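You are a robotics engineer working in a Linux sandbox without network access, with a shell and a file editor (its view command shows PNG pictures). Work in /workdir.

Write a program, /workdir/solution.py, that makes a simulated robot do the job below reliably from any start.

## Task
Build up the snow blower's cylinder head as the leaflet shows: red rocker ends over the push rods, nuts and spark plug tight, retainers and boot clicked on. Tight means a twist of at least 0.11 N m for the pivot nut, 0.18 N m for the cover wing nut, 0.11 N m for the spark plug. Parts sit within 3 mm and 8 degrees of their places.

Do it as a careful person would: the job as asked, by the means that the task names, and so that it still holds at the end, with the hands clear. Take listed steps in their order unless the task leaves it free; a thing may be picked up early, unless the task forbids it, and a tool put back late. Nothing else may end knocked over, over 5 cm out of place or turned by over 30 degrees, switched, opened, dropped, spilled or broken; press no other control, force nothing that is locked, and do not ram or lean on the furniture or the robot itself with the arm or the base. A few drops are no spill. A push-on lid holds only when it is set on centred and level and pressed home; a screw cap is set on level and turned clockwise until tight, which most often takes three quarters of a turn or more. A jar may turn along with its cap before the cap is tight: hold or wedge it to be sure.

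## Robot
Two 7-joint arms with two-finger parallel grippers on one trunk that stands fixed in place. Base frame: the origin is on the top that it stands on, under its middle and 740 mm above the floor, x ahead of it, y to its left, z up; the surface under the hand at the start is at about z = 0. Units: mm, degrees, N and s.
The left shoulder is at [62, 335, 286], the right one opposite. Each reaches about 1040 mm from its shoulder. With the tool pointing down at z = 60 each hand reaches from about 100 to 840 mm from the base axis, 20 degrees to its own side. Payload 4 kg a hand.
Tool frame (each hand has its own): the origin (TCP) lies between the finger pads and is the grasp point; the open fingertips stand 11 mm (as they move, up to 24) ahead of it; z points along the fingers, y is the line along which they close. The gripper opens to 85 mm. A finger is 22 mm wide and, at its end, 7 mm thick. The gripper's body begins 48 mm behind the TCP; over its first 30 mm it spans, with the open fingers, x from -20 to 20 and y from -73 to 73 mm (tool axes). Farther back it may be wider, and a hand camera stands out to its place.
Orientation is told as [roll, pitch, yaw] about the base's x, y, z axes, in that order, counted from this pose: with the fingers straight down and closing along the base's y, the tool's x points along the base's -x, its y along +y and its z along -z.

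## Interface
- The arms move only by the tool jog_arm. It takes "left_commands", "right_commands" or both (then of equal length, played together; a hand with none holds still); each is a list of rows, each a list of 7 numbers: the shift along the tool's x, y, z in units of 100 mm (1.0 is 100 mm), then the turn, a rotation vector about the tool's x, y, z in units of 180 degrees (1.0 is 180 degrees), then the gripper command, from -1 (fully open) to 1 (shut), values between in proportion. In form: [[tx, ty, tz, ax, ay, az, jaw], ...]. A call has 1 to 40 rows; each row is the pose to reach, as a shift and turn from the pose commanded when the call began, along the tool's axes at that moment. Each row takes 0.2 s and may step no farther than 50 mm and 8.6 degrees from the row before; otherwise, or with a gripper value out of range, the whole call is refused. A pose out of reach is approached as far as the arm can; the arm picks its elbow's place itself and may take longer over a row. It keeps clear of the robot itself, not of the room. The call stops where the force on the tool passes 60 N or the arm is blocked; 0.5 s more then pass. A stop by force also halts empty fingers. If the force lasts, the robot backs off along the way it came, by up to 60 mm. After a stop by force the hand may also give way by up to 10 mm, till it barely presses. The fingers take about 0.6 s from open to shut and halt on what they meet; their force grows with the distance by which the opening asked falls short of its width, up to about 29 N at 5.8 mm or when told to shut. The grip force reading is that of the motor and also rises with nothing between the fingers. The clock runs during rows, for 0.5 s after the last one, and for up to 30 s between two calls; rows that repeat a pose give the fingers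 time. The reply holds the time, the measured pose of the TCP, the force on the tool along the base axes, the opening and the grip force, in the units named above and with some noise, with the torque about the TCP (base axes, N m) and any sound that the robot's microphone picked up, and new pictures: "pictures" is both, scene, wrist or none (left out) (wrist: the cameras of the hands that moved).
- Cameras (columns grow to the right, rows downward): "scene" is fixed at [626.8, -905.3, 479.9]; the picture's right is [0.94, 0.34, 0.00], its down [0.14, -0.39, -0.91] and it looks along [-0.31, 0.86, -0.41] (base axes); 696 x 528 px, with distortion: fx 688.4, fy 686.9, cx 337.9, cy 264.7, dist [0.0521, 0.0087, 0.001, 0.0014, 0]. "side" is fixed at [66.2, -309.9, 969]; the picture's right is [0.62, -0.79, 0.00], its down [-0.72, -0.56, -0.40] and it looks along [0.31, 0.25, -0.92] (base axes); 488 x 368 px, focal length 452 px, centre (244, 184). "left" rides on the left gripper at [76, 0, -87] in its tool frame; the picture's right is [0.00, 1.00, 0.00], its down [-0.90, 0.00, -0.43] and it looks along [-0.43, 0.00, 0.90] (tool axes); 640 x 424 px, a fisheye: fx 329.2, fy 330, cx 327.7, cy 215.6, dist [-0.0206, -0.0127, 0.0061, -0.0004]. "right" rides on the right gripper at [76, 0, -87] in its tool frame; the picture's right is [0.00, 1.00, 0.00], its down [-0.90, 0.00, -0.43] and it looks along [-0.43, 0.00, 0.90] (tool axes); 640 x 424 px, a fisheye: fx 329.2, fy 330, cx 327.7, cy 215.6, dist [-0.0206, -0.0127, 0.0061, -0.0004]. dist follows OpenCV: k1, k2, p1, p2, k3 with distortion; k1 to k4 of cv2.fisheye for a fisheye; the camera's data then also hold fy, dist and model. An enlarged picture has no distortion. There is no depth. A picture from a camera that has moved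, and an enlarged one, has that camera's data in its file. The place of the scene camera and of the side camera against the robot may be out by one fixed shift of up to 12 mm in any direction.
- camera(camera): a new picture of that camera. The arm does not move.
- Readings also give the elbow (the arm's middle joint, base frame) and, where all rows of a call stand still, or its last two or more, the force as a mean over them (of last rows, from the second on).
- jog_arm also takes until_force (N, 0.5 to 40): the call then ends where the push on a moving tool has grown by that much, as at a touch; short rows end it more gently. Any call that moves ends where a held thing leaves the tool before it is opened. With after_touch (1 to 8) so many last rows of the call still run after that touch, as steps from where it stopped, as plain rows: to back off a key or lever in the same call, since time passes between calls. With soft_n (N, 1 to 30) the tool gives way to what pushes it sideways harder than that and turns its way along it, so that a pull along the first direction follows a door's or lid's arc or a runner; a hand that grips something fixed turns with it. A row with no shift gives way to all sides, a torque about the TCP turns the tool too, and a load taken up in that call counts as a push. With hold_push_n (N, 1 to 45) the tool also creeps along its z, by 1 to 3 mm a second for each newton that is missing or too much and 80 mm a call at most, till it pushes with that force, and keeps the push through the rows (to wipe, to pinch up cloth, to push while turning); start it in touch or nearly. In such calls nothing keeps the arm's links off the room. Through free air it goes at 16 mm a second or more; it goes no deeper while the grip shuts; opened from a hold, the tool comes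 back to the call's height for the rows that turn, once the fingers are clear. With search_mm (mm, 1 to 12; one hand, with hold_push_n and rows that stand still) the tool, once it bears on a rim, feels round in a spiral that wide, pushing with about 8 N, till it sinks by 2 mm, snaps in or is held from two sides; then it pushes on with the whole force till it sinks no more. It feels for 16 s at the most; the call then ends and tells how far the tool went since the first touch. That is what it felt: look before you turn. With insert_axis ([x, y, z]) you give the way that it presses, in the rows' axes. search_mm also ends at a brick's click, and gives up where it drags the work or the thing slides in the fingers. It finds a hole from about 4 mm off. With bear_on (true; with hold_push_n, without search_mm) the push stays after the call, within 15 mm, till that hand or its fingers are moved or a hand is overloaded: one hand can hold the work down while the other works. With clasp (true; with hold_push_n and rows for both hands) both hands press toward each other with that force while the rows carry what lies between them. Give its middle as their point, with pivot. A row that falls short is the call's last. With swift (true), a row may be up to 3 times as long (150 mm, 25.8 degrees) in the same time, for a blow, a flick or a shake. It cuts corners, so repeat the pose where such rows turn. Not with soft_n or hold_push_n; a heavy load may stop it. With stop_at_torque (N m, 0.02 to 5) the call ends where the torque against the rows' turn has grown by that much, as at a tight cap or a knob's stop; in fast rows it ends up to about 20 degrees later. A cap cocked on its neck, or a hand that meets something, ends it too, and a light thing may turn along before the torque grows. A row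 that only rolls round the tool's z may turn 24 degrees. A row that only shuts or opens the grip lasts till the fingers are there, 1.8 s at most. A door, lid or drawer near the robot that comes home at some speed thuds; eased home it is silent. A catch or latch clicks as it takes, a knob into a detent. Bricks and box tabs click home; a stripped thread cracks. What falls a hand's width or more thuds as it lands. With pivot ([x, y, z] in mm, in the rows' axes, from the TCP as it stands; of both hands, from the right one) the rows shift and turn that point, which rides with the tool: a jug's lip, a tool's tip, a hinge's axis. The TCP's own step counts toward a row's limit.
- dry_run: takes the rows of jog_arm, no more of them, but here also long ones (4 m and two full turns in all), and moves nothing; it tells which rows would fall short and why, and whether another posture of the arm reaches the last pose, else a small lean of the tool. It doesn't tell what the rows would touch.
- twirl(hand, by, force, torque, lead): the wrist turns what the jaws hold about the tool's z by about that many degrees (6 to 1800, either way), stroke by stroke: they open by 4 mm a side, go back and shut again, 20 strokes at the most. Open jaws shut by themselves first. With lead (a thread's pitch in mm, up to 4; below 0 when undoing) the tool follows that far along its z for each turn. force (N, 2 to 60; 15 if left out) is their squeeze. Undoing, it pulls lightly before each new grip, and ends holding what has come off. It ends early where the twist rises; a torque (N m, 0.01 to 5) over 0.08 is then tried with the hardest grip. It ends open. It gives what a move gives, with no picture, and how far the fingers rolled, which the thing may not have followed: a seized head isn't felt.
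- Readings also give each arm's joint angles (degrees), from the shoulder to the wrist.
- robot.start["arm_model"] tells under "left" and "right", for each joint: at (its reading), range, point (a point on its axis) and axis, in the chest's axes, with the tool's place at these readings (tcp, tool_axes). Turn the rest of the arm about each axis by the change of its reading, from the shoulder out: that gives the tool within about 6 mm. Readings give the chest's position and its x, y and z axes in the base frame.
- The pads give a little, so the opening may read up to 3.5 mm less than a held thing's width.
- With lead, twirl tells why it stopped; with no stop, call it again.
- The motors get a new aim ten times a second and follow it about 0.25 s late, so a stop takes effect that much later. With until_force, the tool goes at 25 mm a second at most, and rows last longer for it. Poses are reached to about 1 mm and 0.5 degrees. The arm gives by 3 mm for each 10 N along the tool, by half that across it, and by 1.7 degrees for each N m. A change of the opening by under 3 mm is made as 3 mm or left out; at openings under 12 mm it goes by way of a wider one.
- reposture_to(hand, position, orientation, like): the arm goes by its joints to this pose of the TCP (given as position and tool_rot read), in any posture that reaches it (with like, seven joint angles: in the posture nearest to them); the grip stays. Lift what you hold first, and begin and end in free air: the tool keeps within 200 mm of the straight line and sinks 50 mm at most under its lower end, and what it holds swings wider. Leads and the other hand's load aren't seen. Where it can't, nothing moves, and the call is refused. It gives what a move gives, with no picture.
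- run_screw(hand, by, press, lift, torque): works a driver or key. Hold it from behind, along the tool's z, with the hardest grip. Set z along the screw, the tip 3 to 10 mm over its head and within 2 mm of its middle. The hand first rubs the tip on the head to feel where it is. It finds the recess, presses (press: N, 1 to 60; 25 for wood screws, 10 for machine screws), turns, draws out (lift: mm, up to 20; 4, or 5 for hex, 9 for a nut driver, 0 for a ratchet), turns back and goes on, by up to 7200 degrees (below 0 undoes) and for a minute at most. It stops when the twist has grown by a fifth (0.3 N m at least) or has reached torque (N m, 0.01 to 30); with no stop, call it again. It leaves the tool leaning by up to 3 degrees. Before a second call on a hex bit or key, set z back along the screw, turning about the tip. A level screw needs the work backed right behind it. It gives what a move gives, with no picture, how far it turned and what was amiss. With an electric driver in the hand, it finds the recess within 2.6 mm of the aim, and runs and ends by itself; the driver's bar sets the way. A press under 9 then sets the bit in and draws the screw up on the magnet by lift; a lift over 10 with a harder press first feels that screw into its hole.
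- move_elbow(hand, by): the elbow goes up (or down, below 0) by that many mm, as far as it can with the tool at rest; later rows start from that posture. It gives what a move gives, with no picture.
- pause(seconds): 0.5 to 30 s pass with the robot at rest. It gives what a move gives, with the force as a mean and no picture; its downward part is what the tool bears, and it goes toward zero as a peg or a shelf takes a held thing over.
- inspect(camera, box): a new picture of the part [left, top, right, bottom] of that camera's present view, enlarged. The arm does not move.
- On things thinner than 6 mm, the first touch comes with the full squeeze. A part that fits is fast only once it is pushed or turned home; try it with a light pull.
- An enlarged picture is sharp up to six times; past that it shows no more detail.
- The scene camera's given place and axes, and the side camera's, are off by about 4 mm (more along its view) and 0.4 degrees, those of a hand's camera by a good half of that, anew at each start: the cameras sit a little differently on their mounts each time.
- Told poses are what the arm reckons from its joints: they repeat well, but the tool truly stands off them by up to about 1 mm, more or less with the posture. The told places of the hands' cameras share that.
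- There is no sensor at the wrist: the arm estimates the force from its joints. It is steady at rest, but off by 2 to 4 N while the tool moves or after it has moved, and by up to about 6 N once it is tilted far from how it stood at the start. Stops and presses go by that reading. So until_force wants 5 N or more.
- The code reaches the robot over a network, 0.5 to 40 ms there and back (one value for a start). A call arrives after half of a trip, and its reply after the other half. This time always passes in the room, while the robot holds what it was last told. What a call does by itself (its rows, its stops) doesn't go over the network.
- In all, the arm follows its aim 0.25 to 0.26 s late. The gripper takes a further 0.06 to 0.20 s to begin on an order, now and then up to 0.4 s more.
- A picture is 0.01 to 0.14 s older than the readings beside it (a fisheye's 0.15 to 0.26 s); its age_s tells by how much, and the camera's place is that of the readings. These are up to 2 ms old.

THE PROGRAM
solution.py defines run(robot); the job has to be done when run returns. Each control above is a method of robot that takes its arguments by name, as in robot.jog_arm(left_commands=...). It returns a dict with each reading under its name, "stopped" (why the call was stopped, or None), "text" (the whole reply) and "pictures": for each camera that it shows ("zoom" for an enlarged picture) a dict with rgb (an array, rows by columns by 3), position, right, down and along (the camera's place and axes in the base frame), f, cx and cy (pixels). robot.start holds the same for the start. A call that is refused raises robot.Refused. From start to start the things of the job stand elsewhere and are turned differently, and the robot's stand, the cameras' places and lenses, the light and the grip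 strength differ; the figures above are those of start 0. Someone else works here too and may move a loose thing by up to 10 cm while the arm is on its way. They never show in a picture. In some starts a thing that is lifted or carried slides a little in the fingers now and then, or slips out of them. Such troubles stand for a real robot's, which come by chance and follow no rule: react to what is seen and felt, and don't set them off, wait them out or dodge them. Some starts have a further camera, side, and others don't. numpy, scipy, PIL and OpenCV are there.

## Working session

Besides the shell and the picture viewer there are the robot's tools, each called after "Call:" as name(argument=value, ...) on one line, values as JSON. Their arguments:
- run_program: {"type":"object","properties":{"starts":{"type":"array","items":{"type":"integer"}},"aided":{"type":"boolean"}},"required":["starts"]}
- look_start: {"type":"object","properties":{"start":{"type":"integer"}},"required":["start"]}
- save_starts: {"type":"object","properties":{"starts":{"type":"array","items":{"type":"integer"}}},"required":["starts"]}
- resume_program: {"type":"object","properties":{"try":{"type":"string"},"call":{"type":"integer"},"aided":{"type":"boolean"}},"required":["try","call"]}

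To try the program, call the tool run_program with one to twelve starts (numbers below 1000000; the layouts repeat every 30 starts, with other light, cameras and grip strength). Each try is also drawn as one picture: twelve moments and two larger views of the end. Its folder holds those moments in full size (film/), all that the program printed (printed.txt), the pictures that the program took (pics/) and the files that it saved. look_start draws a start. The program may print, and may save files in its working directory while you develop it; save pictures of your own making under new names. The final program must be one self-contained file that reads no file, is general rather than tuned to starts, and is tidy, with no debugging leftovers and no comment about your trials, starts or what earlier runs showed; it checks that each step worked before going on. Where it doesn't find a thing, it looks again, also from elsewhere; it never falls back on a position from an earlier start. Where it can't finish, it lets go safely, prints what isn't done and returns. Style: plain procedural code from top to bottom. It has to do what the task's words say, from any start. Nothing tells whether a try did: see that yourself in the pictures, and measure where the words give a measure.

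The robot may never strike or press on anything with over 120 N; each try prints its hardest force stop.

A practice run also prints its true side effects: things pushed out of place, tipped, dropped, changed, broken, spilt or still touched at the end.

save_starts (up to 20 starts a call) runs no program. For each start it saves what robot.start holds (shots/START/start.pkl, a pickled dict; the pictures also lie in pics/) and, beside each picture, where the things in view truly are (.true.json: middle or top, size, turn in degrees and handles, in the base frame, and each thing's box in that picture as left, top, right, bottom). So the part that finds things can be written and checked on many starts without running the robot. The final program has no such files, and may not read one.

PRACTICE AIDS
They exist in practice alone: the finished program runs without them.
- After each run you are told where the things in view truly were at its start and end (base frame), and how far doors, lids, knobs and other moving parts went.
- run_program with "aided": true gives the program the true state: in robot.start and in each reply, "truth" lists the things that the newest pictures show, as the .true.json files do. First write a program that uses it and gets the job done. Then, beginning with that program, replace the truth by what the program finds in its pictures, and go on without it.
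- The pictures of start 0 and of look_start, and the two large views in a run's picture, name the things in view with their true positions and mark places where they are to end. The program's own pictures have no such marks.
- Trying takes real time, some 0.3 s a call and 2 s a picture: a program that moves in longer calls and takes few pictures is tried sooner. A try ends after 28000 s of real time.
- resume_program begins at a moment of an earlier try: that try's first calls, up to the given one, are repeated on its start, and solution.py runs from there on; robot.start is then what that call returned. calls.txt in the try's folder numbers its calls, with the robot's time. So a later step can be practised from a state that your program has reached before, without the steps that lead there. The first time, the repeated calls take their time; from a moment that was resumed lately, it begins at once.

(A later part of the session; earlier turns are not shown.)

```bash
cd /workdir && ls -la . src dev tmp | head -120 && wc -l src/*.py dev/*.py
```

```text
.:
total 116
drwxr-xr-x  9 agent agent  4096 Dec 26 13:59 .
drwxr-xr-x 22 root  root   4096 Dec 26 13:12 ..
drwxr-xr-x  2 agent agent  4096 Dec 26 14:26 dev
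drwxr-xr-x  2 agent agent  4096 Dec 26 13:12 pics
drwxr-xr-x 23 agent agent  4096 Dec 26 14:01 runs
drwxr-xr-x 32 agent agent  4096 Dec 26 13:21 shots
-rw-r--r--  1 agent agent 74211 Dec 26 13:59 solution.py
drwxr-xr-x  2 agent agent  4096 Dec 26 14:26 src
drwxr-xr-x  3 agent agent  4096 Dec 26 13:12 start0
drwxr-xr-x  2 agent agent  4096 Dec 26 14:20 tmp

dev:
total 256
drwxr-xr-x 2 agent agent  4096 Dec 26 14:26 .
drwxr-xr-x 9 agent agent  4096 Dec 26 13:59 ..
-rw-r--r-- 1 agent agent  6352 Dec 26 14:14 cal.pkl
-rw-r--r-- 1 agent agent 21527 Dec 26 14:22 close0.pkl
-rw-r--r-- 1 agent agent 21785 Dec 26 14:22 close1.pkl
-rw-r--r-- 1 agent agent  2272 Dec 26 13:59 collect.py
-rw-r--r-- 1 agent agent   838 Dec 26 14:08 data.py
-rw-r--r-- 1 agent agent  5102 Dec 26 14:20 dims.py
-rw-r--r-- 1 agent agent   756 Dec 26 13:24 e1.py
-rw-r--r-- 1 agent agent   985 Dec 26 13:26 e2.py
-rw-r--r-- 1 agent agent  1388 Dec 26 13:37 e3.py
-rw-r--r-- 1 agent agent  6254 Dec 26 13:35 fit0.py
-rw-r--r-- 1 agent agent  4043 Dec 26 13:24 lib0.py
-rw-r--r-- 1 agent agent  1873 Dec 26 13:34 m_head.py
-rw-r--r-- 1 agent agent  2176 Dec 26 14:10 m_head2.py
-rw-r--r-- 1 agent agent  2389 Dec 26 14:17 off.py
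-rw-r--r-- 1 agent agent  2765 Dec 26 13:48 rec.py
-rw-r--r-- 1 agent agent  1463 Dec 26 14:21 t.py
-rw-r--r-- 1 agent agent  1415 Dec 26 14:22 t_close.py
-rw-r--r-- 1 agent agent  1777 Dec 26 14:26 t_plan.py
-rw-r--r-- 1 agent agent 78361 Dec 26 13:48 truth.pkl
-rw-r--r-- 1 agent agent 39616 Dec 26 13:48 truthdata.py
-rw-r--r-- 1 agent agent   941 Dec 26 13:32 util.py

src:
total 88
drwxr-xr-x 2 agent agent  4096 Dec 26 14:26 .
drwxr-xr-x 9 agent agent  4096 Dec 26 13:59 ..
-rw-r--r-- 1 agent agent  7108 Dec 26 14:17 10_geometry.py
-rw-r--r-- 1 agent agent  6713 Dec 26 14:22 20_models.py
-rw-r--r-- 1 agent agent 12342 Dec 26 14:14 30_arms.py
-rw-r--r-- 1 agent agent  4464 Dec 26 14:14 40_cameras.py
-rw-r--r-- 1 agent agent  6077 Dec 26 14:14 50_fitting.py
-rw-r--r-- 1 agent agent 12496 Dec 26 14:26 55_finding.py
-rw-r--r-- 1 agent agent 12839 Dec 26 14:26 60_planning.py

tmp:
total 14440
drwxr-xr-x 2 agent agent    4096 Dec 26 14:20 .
drwxr-xr-x 9 agent agent    4096 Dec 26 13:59 ..
-rw-r--r-- 1 agent agent       0 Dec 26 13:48 log.txt
-rw-r--r-- 1 agent agent 1542774 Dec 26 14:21 m.png
-rw-r--r-- 1 agent agent 2031247 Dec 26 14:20 m1.png
-rw-r--r-- 1 agent agent 1916775 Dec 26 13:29 m2.png
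-rw-r--r-- 1 agent agent     866 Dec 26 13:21 mont.py
-rw-r--r-- 1 agent agent 3099789 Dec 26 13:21 sc0.png
-rw-r--r-- 1 agent agent 3115766 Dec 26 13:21 sc10.png
-rw-r--r-- 1 agent agent 3055923 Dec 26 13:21 sc20.png
-rw-r--r-- 1 agent agent     255 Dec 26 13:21 truth.py
   177 src/10_geometry.py
   108 src/20_models.py
   292 src/30_arms.py
   104 src/40_cameras.py
   115 src/50_fitting.py
   223 src/55_finding.py
   227 src/60_planning.py
    36 dev/collect.py
    15 dev/data.py
    64 dev/dims.py
    13 dev/e1.py
    21 dev/e2.py
    24 dev/e3.py
    94 dev/fit0.py
    72 dev/lib0.py
    21 dev/m_head.py
    25 dev/m_head2.py
    37 dev/off.py
    38 dev/rec.py
    18 dev/t.py
    21 dev/t_close.py
    25 dev/t_plan.py
     1 dev/truthdata.py
    19 dev/util.py
  1790 total
```

```bash
cd /workdir && cat src/10_geometry.py src/20_models.py
```

```text
import cv2
import numpy as np
from scipy.spatial import ConvexHull, cKDTree
from scipy.spatial.transform import Rotation

# --------------------------------------------------------------------------------------
# Geometry. Units are mm and degrees; a pose is a 4x4 matrix.
# --------------------------------------------------------------------------------------

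X, Y, Z = np.eye(3)


def unit(v):
    v = np.asarray(v, float)
    return v / (np.linalg.norm(v, axis=-1, keepdims=True) + 1e-12)


def norm(v):
    return float(np.linalg.norm(v))


def angle(a, b):
    return float(np.degrees(np.arccos(np.clip(unit(a) @ unit(b), -1, 1))))


def wrap(degrees):
    return (degrees + 180) % 360 - 180


def turn(rotvec):
    return cv2.Rodrigues(np.radians(np.asarray(rotvec, float)))[0]


def rotvec_of(R):
    return np.degrees(Rotation.from_matrix(R[:3, :3]).as_rotvec())


def turn_between(a, b):
    axis = np.cross(a, b)
    if norm(axis) < 1e-9:
        axis = np.cross(a, X if abs(a[0]) < 0.9 else Y)
    return turn(unit(axis) * angle(a, b))


def pose(R=None, p=(0, 0, 0)):
    T = np.eye(4)
    if R is not None:
        T[:3, :3] = R[:3, :3]
    T[:3, 3] = p
    return T


def upright(x, y, z, yaw):
    return pose(turn(Z * yaw), (x, y, z))


def yaw_of(T):
    return float(np.degrees(np.arctan2(T[1, 0], T[0, 0])))


def inv(T):
    return pose(T[:3, :3].T, -T[:3, :3].T @ T[:3, 3])


def apply(T, points):
    return np.asarray(points, float) @ T[:3, :3].T + T[:3, 3]


def shifted(T, by):
    return pose(T, T[:3, 3] + by)


def nudged(T, step):
    """The pose after a shift step[:3] and a turn step[3:] about its own origin."""
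    return pose(turn(step[3:]) @ T[:3, :3], T[:3, 3] + step[:3])


def step_between(A, B):
    return np.r_[B[:3, 3] - A[:3, 3], rotvec_of(B[:3, :3] @ A[:3, :3].T)]


# --------------------------------------------------------------------------------------
# Shapes are unions of convex solids, with sample points on their edges and faces.
# --------------------------------------------------------------------------------------


def solid(points, colour, traced=True):
    """The convex hull of the points. Only a traced solid's edges are sought in pictures."""
    points = np.asarray(points, float)
    hull = ConvexHull(points)
    normals = hull.equations[:, :3]
    face, corner = np.nonzero((hull.neighbors > np.arange(len(normals))[:, None])
                              & ((normals[:, None] * normals[hull.neighbors]).sum(axis=2) < 0.99999))
    edges = np.stack([points[hull.simplices[face, corner - 1]], points[hull.simplices[face, corner - 2]],
                      normals[face], normals[hull.neighbors[face, corner]]], axis=1)
    return {"corners": points[hull.vertices], "middle": points.mean(axis=0), "faces": points[hull.simplices], "edges": edges,
            "planes": np.unique(hull.equations.round(6), axis=0), "colour": colour, "traced": traced}


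def block(xs, ys, zs, colour, traced=True):
    return solid([(x, y, z) for x in xs for y in ys for z in zs], colour, traced)


def lathe(profile, colour, at=(0, 0), sides=36, phase=0, traced=True):
    """A convex solid of revolution about z; the profile lists (radius, height)."""
    a = np.radians(phase + np.arange(sides) * 360 / sides)
    return solid([(at[0] + r * np.cos(t), at[1] + r * np.sin(t), z) for r, z in profile for t in a], colour, traced)


def post(radius, z0, z1, colour, at=(0, 0), **more):
    return lathe([(radius, z0), (radius, z1)], colour, at, **more)


def inside(body, points, depth):
    within = ((points > body["corners"].min(axis=0)) & (points < body["corners"].max(axis=0))).all(axis=1)
    within[within] = (points[within] @ body["planes"][:, :3].T + body["planes"][:, 3]).max(axis=1) < -depth
    return within


def face_points(body, spacing):
    """Points spread over the faces, in strips along each triangle's longest side."""
    found = []
    for corners in body["faces"]:
        sides = np.linalg.norm(corners - corners[[1, 2, 0]], axis=1)
        a, b, c = np.roll(corners, -sides.argmax(), axis=0)
        u = np.linspace(0, 1, int(sides.max() / spacing * 1.3) + 2)[:, None, None]
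        v = np.linspace(0, 1, int(sides.min() / spacing * 1.3) + 2)[None, :, None]
        tip, near, far = (a, b, c) if sides.argmin() == (sides.argmax() + 1) % 3 else (b, a, c)
        found.append((tip + u * (near - tip + v * (far - near))).reshape(-1, 3))
    points = np.concatenate(found)
    return points[np.unique(np.round(points / spacing) @ [1, 1e3, 1e6], return_index=True)[1]]


def shape(solids, holes=(), trace_step=1.5, cloud_step=2.5):
    """Holes are (x, y, z, radius, side): round mouths that open along side * z."""
    rows = [np.zeros((0, 14))]
    for body in solids:
        if body["traced"]:
            length = np.linalg.norm(body["edges"][:, 1] - body["edges"][:, 0], axis=1)
            count = np.maximum(1, np.round(length / trace_step)).astype(int)
            a, b, n1, n2 = np.repeat(body["edges"], count, axis=0).transpose(1, 0, 2)
            share = np.concatenate([(np.arange(n) + 0.5) / n for n in count])[:, None]
            rows.append(np.c_[a + share * (b - a), unit(b - a), n1, n2, np.repeat(np.minimum(1, length / trace_step), count),
                              np.zeros(len(a))])
    for x, y, z, radius, side in holes:
        for t in np.linspace(0, 2 * np.pi, 24, endpoint=False):
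            c, s = np.cos(t), np.sin(t)
            rows.append([[x + radius * c, y + radius * s, z, -s, c, 0, 0, 0, side, 0, 0, side, 1, 1]])
    rows = np.concatenate(rows)
    cloud = np.concatenate([face_points(body, cloud_step) for body in solids])
    for body in solids:
        rows = rows[~inside(body, rows[:, :3], 0.05)]
        cloud = cloud[~inside(body, cloud, 0.05)]
    corners = np.concatenate([body["corners"] for body in solids])
    return {"solids": solids, "holes": holes, "points": rows[:, :3], "along": rows[:, 3:6], "n1": rows[:, 6:9],
            "n2": rows[:, 9:12], "weight": rows[:, 12],
            "sharp": ((rows[:, 6:9] * rows[:, 9:12]).sum(1) < 0.8) | (rows[:, 13] > 0),
            "cloud": np.concatenate([cloud, corners]), "corners": corners,
            "radius": np.linalg.norm(corners, axis=1).max()}


def hidden_by(solids, points, eye):
    """Which of the points the solids hide from the eye (all in the solids' frame)."""
    hidden = np.zeros(len(points), bool)
    sight = unit(points - eye)
    for body in solids:
        middle = body["middle"]
        reach = np.linalg.norm(body["corners"] - middle, axis=1).max()
        near = np.flatnonzero(~hidden & (norm(middle - eye) ** 2 - (sight @ (middle - eye)) ** 2 < reach ** 2))
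        if len(near):
            normals, offsets = body["planes"][:, :3], body["planes"][:, 3] + 0.08
            a, b = points[near] @ normals.T + offsets, normals @ eye + offsets
            t = a / np.where(np.abs(a - b) < 1e-9, 1e-9, a - b)
            enter = np.where(a > 0, np.where(b < 0, t, 2), 0).max(axis=1)
            leave = np.where((a <= 0) & (b > 0), t, 1).min(axis=1)
            hidden[near] = enter < leave
    return hidden


# --------------------------------------------------------------------------------------
# The things of the job. A part's origin is its middle, and its z points up once it is fitted.
# --------------------------------------------------------------------------------------

DECK = 52.0
VALVES_X = (0.0, -48.0)
VALVE_Y, ROD_Y = -30.0, 30.0
CENTRE_STUD = (-24.0, 0.0)
PLUG_HOLE = (66.0, 0.0)
STEM_TOP, SEAT, STUD_TOP, CENTRE_STUD_TOP, BOSS_TOP = 86.0, 86.9, 109.1, 144.4, 56.0


def head_shape():
    solids = [block((-100, 100), (-75, 75), (0, 18.3), "pine"),
              block((-84, 84), (-57, 57), (18.3, DECK), "deck"),
              block((-83.8, 83.8), (-60.7, 60.7), (46.5, 48.4), "deck"),
              block((-83, 83), (-60, 60), (22, 47), "deck", False),
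              post(11.5, DECK, BOSS_TOP, "deck", PLUG_HOLE),
              lathe([(3, DECK), (3, CENTRE_STUD_TOP - 1.2), (1.8, CENTRE_STUD_TOP)], "steel", CENTRE_STUD, 24)]
    holes = [(*PLUG_HOLE, BOSS_TOP, 7.2, 1)]
    for side in (-1, 1):
        solids += [post(7.4, DECK, 57.2, "dark", (70, 42 * side), sides=6, phase=30),
                   block((-70.5, 22.5), (46.6 * side, 48.5 * side), (DECK, 57.3), "deck"),
                   block((-24 + 44.6 * side, -24 + 46.5 * side), (-46.6, 46.6), (DECK, 57.3), "deck")]
    for x in VALVES_X:
        solids += [lathe([(6.7, DECK), (6.7, 59.6), (3.1, 62.2)], "brass", (x, VALVE_Y), 24),
                   lathe([(2.95, DECK), (2.95, STEM_TOP - 1), (2, STEM_TOP)], "steel", (x, VALVE_Y), 24),
                   lathe([(2.95, SEAT), (2.95, STUD_TOP - 1), (2, STUD_TOP)], "dark", (x, 0), 24),
                   block((x - 10.5, x + 10.5), (-6.65, 6.65), (DECK, SEAT), "deck"),
                   block((x - 10.5, x - 8.7), (-6.65, 6.65), (SEAT, 92.1), "deck"),
                   block((x + 8.7, x + 10.5), (-6.65, 6.65), (SEAT, 92.1), "deck")]
        holes.append((x, ROD_Y, DECK, 3.5, 1))
    return shape(solids, holes, 2.5, 3)


def bore(radius, z0, z1):
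    return [(0, 0, z0, radius, -1), (0, 0, z1, radius, 1)]


def make_shapes():
    wing = ((6, -7.9), (6, -1.1), (13.9, 9.1), (18.7, 8.2), (18.7, 0.7), (13, -5.9))
    wings = [solid([(side * x, y, z) for x, z in wing for y in (-2, 2)], "steel") for side in (-1, 1)]
    nose = solid([(x, y, z) for x in (-5, 5)
                  for y, z in ((-11.9, -6.5), (-11.9, 4.4), (-29.1, 0.4), (-36, -2.5), (-36, -6.5))], "dark")
    tail = solid([(side * (6 - cut), y, z) for side in (-1, 1) for cut, z in ((1.5, -6.5), (0, -5), (0, 0), (1.5, 1.55))
                  for y in (11.9, 36 - cut)], "dark")
    ribs = [block((-38, 38), (y - 1.2, y + 1.2), (26.3, 27.6), "orange") for y in (-42, -34, -26, 26, 34, 42)]
    return {
        "head": head_shape(),
        "spring": shape([post(10.05, -10.5, 10.5, "dark")], bore(7.35, -10.5, 10.5)),
        "retainer": shape([post(10.95, -3.9, 3.9, "gold")], bore(4.7, -3.9, 3.9)),
        "rod": shape([lathe([(1.5, -33.2), (3, -31.7), (3, 31.7), (1.5, 33.2)], "steel", sides=24)]),
        "rocker": shape([block((-6.85, 6.85), (-11.9, 11.9), (-6.5, 4.45), "dark"), tail, nose,
                         post(4.65, 1.55, 6, "red", (0, 30), sides=6, phase=30)], bore(3.7, -6.5, 4.45)),
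        "nut": shape([post(8.25, -6.3, 6.3, "steel")], [(0, 0, -6.3, 4.3, -1), (0, 0, 6.3, 3.4, 1)]),
        "plug": shape([lathe([(5.3, -29.8), (6.75, -28.35), (6.75, -16.8)], "dark"),
                       post(11.5, -16.8, -5.9, "steel", sides=6, phase=30), lathe([(6, -5.9), (6, 20.7), (4.5, 22.2)], "white"),
                       lathe([(3, 22.2), (3, 29.2), (2.4, 29.8)], "steel", sides=24)]),
        "cover": shape([block((-50.9, 50.9), (-52.9, 52.9), (-39.3, 26.3), "orange"), post(14.8, 26.3, 39.3, "orange"), *ribs],
                       [(0, 0, 39.3, 3.75, 1)], 3, 4),
        "wing nut": shape([post(8, -9.1, 1.1, "steel"), *wings], bore(3.4, -9.1, 1.1)),
        "boot": shape([lathe([(10, -20), (10, 16.9), (7, 20)], "dark")], [(0, 0, -20, 6.85, -1)]),
        "small board": shape([block((-99.7, 99.7), (-84.7, 84.7), (0, 11.7), "board"),
                              *[post(10.5, 11.7, 31.6, "pine", (x, 60)) for x in (-80, 80)],
                              *[post(5.6, 11.7, 19.8, "pine", (x, -62.4)) for x in (-27, 27)]], (), 3, 3),
        "large board": shape([block((-109.7, 109.7), (-84.7, 84.7), (0, 11.7), "board"),
                              post(14.2, 11.7, 23, "pine", (-68.5, 60)), post(4.5, 11.7, 20.7, "pine", (-68.5, 0))], (), 3, 3),
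        "leaflet": shape([solid([(x, y + t, z) for x in (-210, 210) for y, z in ((0, 0), (140, 264)) for t in (0, 4)],
                                "paper")], (), 8, 10),
        "trunk": shape([post(52, 0, 45, "robot", traced=False), post(48, 45, 64, "robot", traced=False),
                        post(34, 64, 86, "robot", traced=False), block((-115, 70), (-28, 28), (84, 105), "robot", False),
                        solid([(x + 18 * np.cos(t), 18 * np.sin(t), z) for x, z in ((0, 105), (-110, 750))
                               for t in np.arange(12) * np.pi / 6], "robot", False)], (), 3, 5),
        "arm base": shape([post(58, 0, 345, "robot", sides=16, traced=False)], (), 3, 8),
    }


SHAPES = make_shapes()


def fingertip(gap):
    """How far the fingertips stand ahead of the TCP at this opening."""
    return float(np.sqrt(57.5 ** 2 - (gap / 2 - 5.7) ** 2) - 33)


def finger_solids(narrow, wide):
    """The room that the fingers take up between two openings."""
    solids = []
    inner, outer, tip, back = narrow / 2, wide / 2, fingertip(narrow), fingertip(wide)
    for side in (-1, 1):
        for section in ([(11, inner, tip), (11, outer + 7.5, tip), (11, inner, back - 38), (11, outer + 7.5, back - 38)],
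                        [(8, outer + 6, tip - 3), (8, outer + 13, tip - 3), (13.5, outer + 6, back - 40),
                         (13.5, outer + 27, back - 40)],
                        [(19.5, inner, tip - 37), (19.5, outer + 14, tip - 37), (19.5, outer + 33, tip - 46),
                         (19.5, max(63, outer + 33), -58), (19.5, 70, -98), (19.5, 5, -98)]):
            solids.append(solid([(s * x, side * y, z) for x, y, z in section for s in (-1, 1)], "robot", False))
    return solids


PALM = [block((-20, 20), (-36, 36), (-80, -52), "robot", False),
        lathe([(30, -78), (39, -95), (39, -140)], "robot", sides=12, traced=False),
        solid([(x, y, z) for x, z in ((35, -122), (60, -98), (88, -88), (101, -116), (40, -142)) for y in (-16, 16)],
              "robot", False),
        block((-68, -35), (-16, 16), (-136, -87), "robot", False),
        block((0, 76), (-49, 49), (-182, -140), "robot", False),
        post(49, -360, -140, "robot", sides=12, traced=False)]
```

```bash
cd /workdir && cat src/30_arms.py src/40_cameras.py
```

```text
# --------------------------------------------------------------------------------------
# What is known during a run
# --------------------------------------------------------------------------------------

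HANDS = ("left", "right")
OPEN = 85.3
state = {}      # the robot, its latest reading, each hand's commanded pose and opening, the bench's axes
things = {}     # name -> {"kind", "pose"} for everything that has been located


class Trouble(Exception):
    """A step did not work as planned."""


def control(name, **arguments):
    reply = getattr(state["robot"], name)(**arguments)
    if "right_position" in reply:
        state["reading"] = reply
    return reply


def tool_pose(hand):
    reading = state["reading"]
    R = Rotation.from_euler("xyz", reading[hand + "_tool_rot"], degrees=True).as_matrix()
    return pose(R @ np.diag([-1.0, 1.0, -1.0]), reading[hand + "_position"])


def finger_gap(hand):
    return state["reading"][hand + "_finger_gap"]


def tool_force(hand):
    return np.array(state["reading"][hand + "_contact_force"], float)


def other(hand):
    return HANDS[hand == "left"]


# --------------------------------------------------------------------------------------
# Reach and clearance
# --------------------------------------------------------------------------------------

UPPER_ARM, FOREARM, WRIST = 421.0, 314.5, 309.5
BACK_WALL = 265     # the bench's post and back wall stand this far behind the row of parts boards


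def shoulder(hand):
    return np.array([60.0, 330.0 if hand == "left" else -330.0, 286.0])


def arm_line(hand, position, axis):
    """Elbow and wrist for a TCP position and tool axis, with the elbow as high as it goes."""
    wrist = position - WRIST * axis
    span = np.clip(norm(wrist - shoulder(hand)), 120, UPPER_ARM + FOREARM - 1)
    out = unit(wrist - shoulder(hand))
    along = (span ** 2 + UPPER_ARM ** 2 - FOREARM ** 2) / (2 * span)
    return shoulder(hand) + along * out + np.sqrt(UPPER_ARM ** 2 - along ** 2) * unit(Z - out * out[2]), wrist


def rolled(hand, position, axis, roll):
    """The tool pose at which the last joint stands at about this angle."""
    elbow, wrist = arm_line(hand, position, axis)
    y = unit(np.cross(axis, wrist - elbow))
    R = np.column_stack([np.cross(y, axis), y, axis])
    return pose(R @ turn(-Z * roll), position)


def roll_of(hand, T):
    R = rolled(hand, T[:3, 3], T[:3, 2], 0)[:3, :3].T @ T[:3, :3]
    return -yaw_of(R)


def reach_margin(hand, T):
    """Roughly how many degrees the arm stays inside its limits at this tool pose."""
    elbow, wrist = arm_line(hand, T[:3, 3], T[:3, 2])
    out = wrist - shoulder(hand)
    bend = angle(wrist - elbow, T[:3, 2])
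    return min((norm(out) - 250) / 3, (725 - norm(out)) / 2, (norm(out[:2]) - 90) / 3, 114 - bend, bend - 15,
               165 - abs(roll_of(hand, T)))


def hull_of(solids):
    return {"planes": np.concatenate([body["planes"] for body in solids]).astype(np.float32),
            "starts": np.cumsum([0] + [len(body["planes"]) for body in solids[:-1]]),
            "corners": np.concatenate([body["corners"] for body in solids])}


PALM_HULL = hull_of(PALM)
FINGER_HULLS = {}


def finger_hull(narrow, wide):
    key = (round(narrow), round(wide))
    if key not in FINGER_HULLS:
        FINGER_HULLS[key] = hull_of(finger_solids(*key))
    return FINGER_HULLS[key]


def hull_distance(hull, points):
    """A lower bound of the distance from the points to the hull, in its own frame (30 at most)."""
    near = points[((points > hull["corners"].min(axis=0) - 30) & (points < hull["corners"].max(axis=0) + 30)).all(axis=1)]
    if not len(near):
        return 30.0
    heights = hull["planes"][:, :3] @ near.T.astype(np.float32) + hull["planes"][:, 3:]
    return min(30.0, min(float(part.max(axis=0).min()) for part in np.split(heights, hull["starts"][1:])))


def obstacles(but=(), around=None, radius=420):
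    cloud = np.concatenate([apply(thing["pose"], SHAPES[thing["kind"]]["cloud"])
                            for name, thing in things.items() if name not in but])
    return cloud if around is None else cloud[np.linalg.norm(cloud - around, axis=1) < radius]


def finger_clearance(T, narrow, wide, cloud):
    hull = finger_hull(narrow, wide)
    return min(apply(T, hull["corners"])[:, 2].min(), hull_distance(hull, apply(inv(T), cloud)))


def palm_clearance(T, cloud):
    return min(apply(T, PALM_HULL["corners"])[:, 2].min(), hull_distance(PALM_HULL, apply(inv(T), cloud)))


def arm_points(hand, T):
    elbow, wrist = arm_line(hand, T[:3, 3], T[:3, 2])
    return np.concatenate([np.linspace(shoulder(hand), elbow, 5)[2:], np.linspace(elbow, wrist, 6),
                           np.linspace(wrist, T[:3, 3] - 50 * T[:3, 2], 5)])


def wall_clearance(hand, T):
    if "bench" not in state:
        return 100.0
    to_bench = inv(state["bench"])
    corners = np.concatenate([PALM_HULL["corners"], finger_hull(OPEN, OPEN)["corners"]])
    return BACK_WALL - max(apply(to_bench, arm_points(hand, T))[:, 1].max() + 60, apply(to_bench @ T, corners)[:, 1].max())


def arm_clearance(hand, T):
    """How far the arm's links stay from the back wall, the trunk's pole and the other arm."""
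    pole = np.linspace((0, 0, 105), (-110, 0, 750), 14)
    neighbour = np.concatenate([np.linspace(shoulder(other(hand)), state["reading"][other(hand) + "_elbow"], 8),
                                arm_points(other(hand), state["aim"][other(hand)])[3:]])
    links = arm_points(hand, T)[:-2, None]
    return min(wall_clearance(hand, T), np.linalg.norm(links - pole, axis=2).min() - 72,
               np.linalg.norm(links - neighbour, axis=2).min() - 120)


def pose_is_free(hand, T, cloud, gap=OPEN, margin=12):
    return (reach_margin(hand, T) > 0 and arm_clearance(hand, T) > 0 and palm_clearance(T, cloud) > margin
            and finger_clearance(T, gap, gap, cloud) > margin)


# --------------------------------------------------------------------------------------
# Moving
# --------------------------------------------------------------------------------------

CRUISE = 185    # the height at which a hand and its load clear everything on the bench


def rows_for(hand, path):
    to_tool = inv(state["aim"][hand])
    jaw = float(np.clip(1 - 2 * state["opening"][hand] / OPEN, -1, 1))
    return [[*map(float, np.r_[(to_tool @ T)[:3, 3] / 100, rotvec_of(to_tool @ T) / 180]), jaw] for T in path]


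def follow(hand, path, **options):
    """Runs through the poses, one a row. Tells whether the hand got to the end."""
    for first in range(0, len(path), 20 if len(path) > 40 else 40):
        part = path[first:first + (20 if len(path) > 40 else 40)]
        reply = control("jog_arm", **{hand + "_commands": rows_for(hand, part)}, **options)
        short = norm(tool_pose(hand)[:3, 3] - part[-1][:3, 3]) > 10 or "out of reach" in reply["text"]
        stopped = bool(reply["stopped"]) or short
        state["aim"][hand] = tool_pose(hand) if stopped or "hold_push_n" in options else part[-1]
        if stopped:
            return False
    return True


def straight(A, B, stride=45.0):
    step = step_between(A, B)
    n = int(max(1, np.ceil(norm(step[:3]) / stride), np.ceil(norm(step[3:]) / 8)))
    return [nudged(A, step * (i + 1) / n) for i in range(n)]


def glide(hand, T, stride=45.0, rest=0, **options):
    return follow(hand, straight(state["aim"][hand], T, stride) + [T] * rest, **options)


def set_opening(hand, gap):
    state["opening"][hand] = gap
    follow(hand, [state["aim"][hand]])


def sweep(hand, A, B, via=()):
    """Poses from A to B through the points via, with the wrist rolling the way that its joint allows."""
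    roll_a, roll_b = roll_of(hand, A), roll_of(hand, B)
    if abs(roll_a) > 120 and A is state["aim"][hand]:
        last_joint = state["reading"][hand + "_joint angles"][6] * (1 if hand == "right" else -1)
        roll_a = last_joint + wrap(roll_a - last_joint)
    knots = np.array([A[:3, 3], *via, B[:3, 3]])
    marks = np.r_[0, np.cumsum(np.linalg.norm(np.diff(knots, axis=0), axis=1) + 1e-3)]
    n = int(max(1, marks[-1] / 45, abs(roll_b - roll_a) / 12))
    while True:
        path = [rolled(hand, np.array([np.interp(t * marks[-1], marks, knots[:, i]) for i in range(3)]),
                       unit((1 - t) * A[:3, 2] + t * B[:3, 2]), (1 - t) * roll_a + t * roll_b)
                for t in np.linspace(0, 1, n + 1)]
        steps = np.array([step_between(a, b) for a, b in zip(path, path[1:])])
        excess = max(np.linalg.norm(steps[:, :3], axis=1).max() / 48, np.linalg.norm(steps[:, 3:], axis=1).max() / 8.3)
        if excess <= 1 or n > 150:
            return path[1:] if excess <= 1 else None
        n = max(n + 1, int(n * min(excess, 1.5)))


def route(hand, goal, load=0):
    """A free way to the goal, over the things on the bench. The load hangs that far below the TCP."""
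    start = state["aim"][hand]
    cloud = obstacles(but=[state["held"][hand]])[::3]
    gap = max(state["opening"][hand], finger_gap(hand))
    middle = (start[:3, 3] + goal[:3, 3]) / 2
    outward = unit((middle - shoulder(hand)) * [1, 1, 0])
    best, best_margin = None, -np.inf
    for height in (0, CRUISE + load, CRUISE + load + 60):
        A, B = [T if T[2, 3] >= height else shifted(T, Z * (height - T[2, 3])) for T in (start, goal)]
        for bulge in (0, 80, 160):
            across = sweep(hand, A, B, [(A[:3, 3] + B[:3, 3]) / 2 + outward * bulge] if bulge else ())
            if across is None:
                continue
            ends = min(10, reach_margin(hand, start), reach_margin(hand, goal))
            walls = min(5, arm_clearance(hand, start), arm_clearance(hand, goal))
            margin = min(min(reach_margin(hand, T) - ends + 8, arm_clearance(hand, T) - walls + 3,
                             min(palm_clearance(T, cloud), finger_clearance(T, gap, gap, cloud),
                                 finger_clearance(shifted(T, -Z * load), gap, gap, cloud)) - 15) for T in across)
            if margin > best_margin:
                best_margin = margin
                best = (straight(start, A) if A is not start else []) + across + (straight(B, goal) if B is not goal else [])
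            if margin >= 0:
                return best
    if best_margin < -12:
        raise Trouble("no free way for the %s hand" % hand)
    return best


def raise_elbow(hand):
    T = tool_pose(hand)
    lack = arm_line(hand, T[:3, 3], T[:3, 2])[0][2] - state["reading"][hand + "_elbow"][2]
    if lack > 15:
        control("move_elbow", hand=hand, by=float(lack))


def travel(hand, goal, load=0):
    raise_elbow(hand)
    if not follow(hand, route(hand, goal, load) + [goal] * 2):
        raise Trouble("the %s hand was stopped on its way" % hand)


def ready_pose(hand):
    """A pose high over the bench, close to the arm's own base and clear of the wall."""
    cloud = obstacles()[::5]
    poses = [rolled(hand, shoulder(hand) + 330 * turn(Z * yaw) @ X + 40 * Z, -Z, 0) for yaw in range(-25, -85, -8)]
    return max(poses, key=lambda T: min(wall_clearance(hand, T), finger_clearance(T, OPEN, OPEN, cloud), 25))


def park(hand):
    """Raises the arm out of the other one's way."""
    if not state["parked"][hand]:
        ready = ready_pose(hand)
        travel(hand, ready)
        away = state["bench"][:3, 0] if hand == "right" else unit((ready[:3, 3] - shoulder(hand)) * [1, 1, 0])
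        follow(hand, sweep(hand, state["aim"][hand], rolled(hand, shoulder(hand) + 500 * away + 610 * Z, away, 0)))
        state["parked"][hand] = True


def activate(hand):
    park(other(hand))
    if state["parked"][hand]:
        follow(hand, sweep(hand, state["aim"][hand], ready_pose(hand)))
        state["parked"][hand] = False
    state["hand"] = hand


def begin(robot):
    state.clear()
    things.clear()
    state.update(robot=robot, reading=robot.start, opening={hand: OPEN for hand in HANDS},
                 held={hand: None for hand in HANDS}, parked={hand: False for hand in HANDS},
                 lens=robot.start["pictures"], mount={hand: np.zeros(6) for hand in HANDS}, hand="right")
    state["aim"] = {hand: tool_pose(hand) for hand in HANDS}
    things["trunk"] = {"kind": "trunk", "pose": np.eye(4)}
    for hand in HANDS:
        things[hand + " base"] = {"kind": "arm base", "pose": pose(None, shoulder(hand) * [1, 1, 0])}


# --------------------------------------------------------------------------------------
# Pictures. A view is an enlarged, undistorted picture of a hand camera with that camera's pose.
# --------------------------------------------------------------------------------------

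CAMERA = pose(np.column_stack([Y, unit([-0.9026, 0, -0.4305]), unit([-0.4305, 0, 0.9026])]), (76, 0, -87))


def mount(hand):
    """The camera's pose on the hand, with the correction found by calibration."""
    return CAMERA @ nudged(np.eye(4), state["mount"][hand])


def fisheye_pixels(hand, rays):
    lens = state["lens"][hand]
    off_axis = np.hypot(rays[:, 0], rays[:, 1]) + 1e-9
    theta = np.arctan2(off_axis, rays[:, 2])
    bent = theta * np.polyval([*lens["dist"][::-1], 1], theta ** 2)
    return rays[:, :2] * (bent / off_axis)[:, None] * (lens["f"], lens["fy"]) + (lens["cx"], lens["cy"])


def snap(hand, target, radius):
    """A view of the ball of this radius round the target."""
    middle = apply(inv(tool_pose(hand) @ mount(hand)), target)
    u, v = fisheye_pixels(hand, middle[None])[0]
    half = max(36, state["lens"][hand]["f"] * np.arctan(radius / norm(middle)))
    height, width = state["lens"][hand]["rgb"].shape[:2]
    u, v = np.clip(u, 0, width), np.clip(v, 0, height)
    box = [int(max(0, u - half)), int(max(0, v - half)), int(min(width, u + half)), int(min(height, v + half))]
    picture = control("inspect", camera=hand, box=box)["pictures"]["zoom"]
    return make_view(picture, hand, tool_pose(hand), finger_gap(hand))


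def make_view(picture, hand, tool, gap):
    return aligned({"hand": hand, "tool": tool, "gap": gap, "f": picture["f"], "rgb": picture["rgb"],
                    "centre": np.array([picture["cx"], picture["cy"]]),
                    "smooth": cv2.GaussianBlur(picture["rgb"].astype(np.float32), (0, 0), 0.8)})


def aligned(view, slack=np.zeros(6)):
    """The view with its camera's pose as the latest calibration has it."""
    return {**view, "pose": view["tool"] @ mount(view["hand"]) @ nudged(np.eye(4), slack)}


def pixels(view, points):
    local = apply(inv(view["pose"]), points)
    return local[..., :2] / np.maximum(local[..., 2:], 1) * view["f"] + view["centre"]


def eye_of(view):
    return view["pose"][:3, 3]


def sight_is_clear(eye, target, but=()):
    probes = target + np.array([(0, 0, 0), (9, 0, 0), (-9, 0, 0), (0, 9, 0), (0, -9, 0)])
    for name, thing in things.items():
        if name not in but and thing["kind"] in ("head", "cover", "trunk", "leaflet", "arm base"):
            to_thing = inv(thing["pose"])
            if hidden_by(SHAPES[thing["kind"]]["solids"], apply(to_thing, probes), apply(to_thing, eye)).any():
                return False
    return True


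def viewpoints(hand, target, distance, leans=(0, 14, 28), but=()):
    """Free tool poses from which the camera sees the target a little above its picture's middle."""
    cloud = obstacles(but=[state["held"][hand]], around=target, radius=distance + 300)[::3]
    sight = CAMERA[:3, :3] @ unit([0, -0.14, 1])
    found = []
    for lean in leans:
        for yaw in range(0, 360, 20):
            R = turn(Z * yaw) @ turn(Y * lean) @ np.diag([-1.0, 1.0, -1.0])
            eye = target - distance * R @ sight
            T = pose(R, eye - R @ CAMERA[:3, 3])
            if reach_margin(hand, T) > 4 and pose_is_free(hand, T, cloud, margin=18) and sight_is_clear(eye, target, but):
                found.append(T)
    return found


def effort(hand, T):
    """About how many seconds the hand needs to get there."""
    now = state["aim"][hand]
    return max(norm(T[:3, 3] - now[:3, 3]) / 220, abs(roll_of(hand, T) - roll_of(hand, now)) / 42)


def sight_from(T, target):
    return target - apply(T, CAMERA[:3, 3])


def pick_viewpoints(hand, target, candidates, count, apart, seen_from=()):
    """Viewpoints that are near at hand and whose lines of sight lie about this many degrees apart."""
    chosen, sights = [], [target - eye for eye in seen_from]
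    while candidates and len(chosen) < count:
        best = min(candidates, key=lambda T: effort(hand, T)
                   + 0.5 * sum(max(0, apart - angle(sight_from(T, target), s)) for s in sights))
        candidates = [T for T in candidates if T is not best]
        chosen.append(best)
        sights.append(sight_from(best, target))
    return chosen


def look_from(hand, T, target, radius):
    travel(hand, T)
    return snap(hand, target, radius)
```

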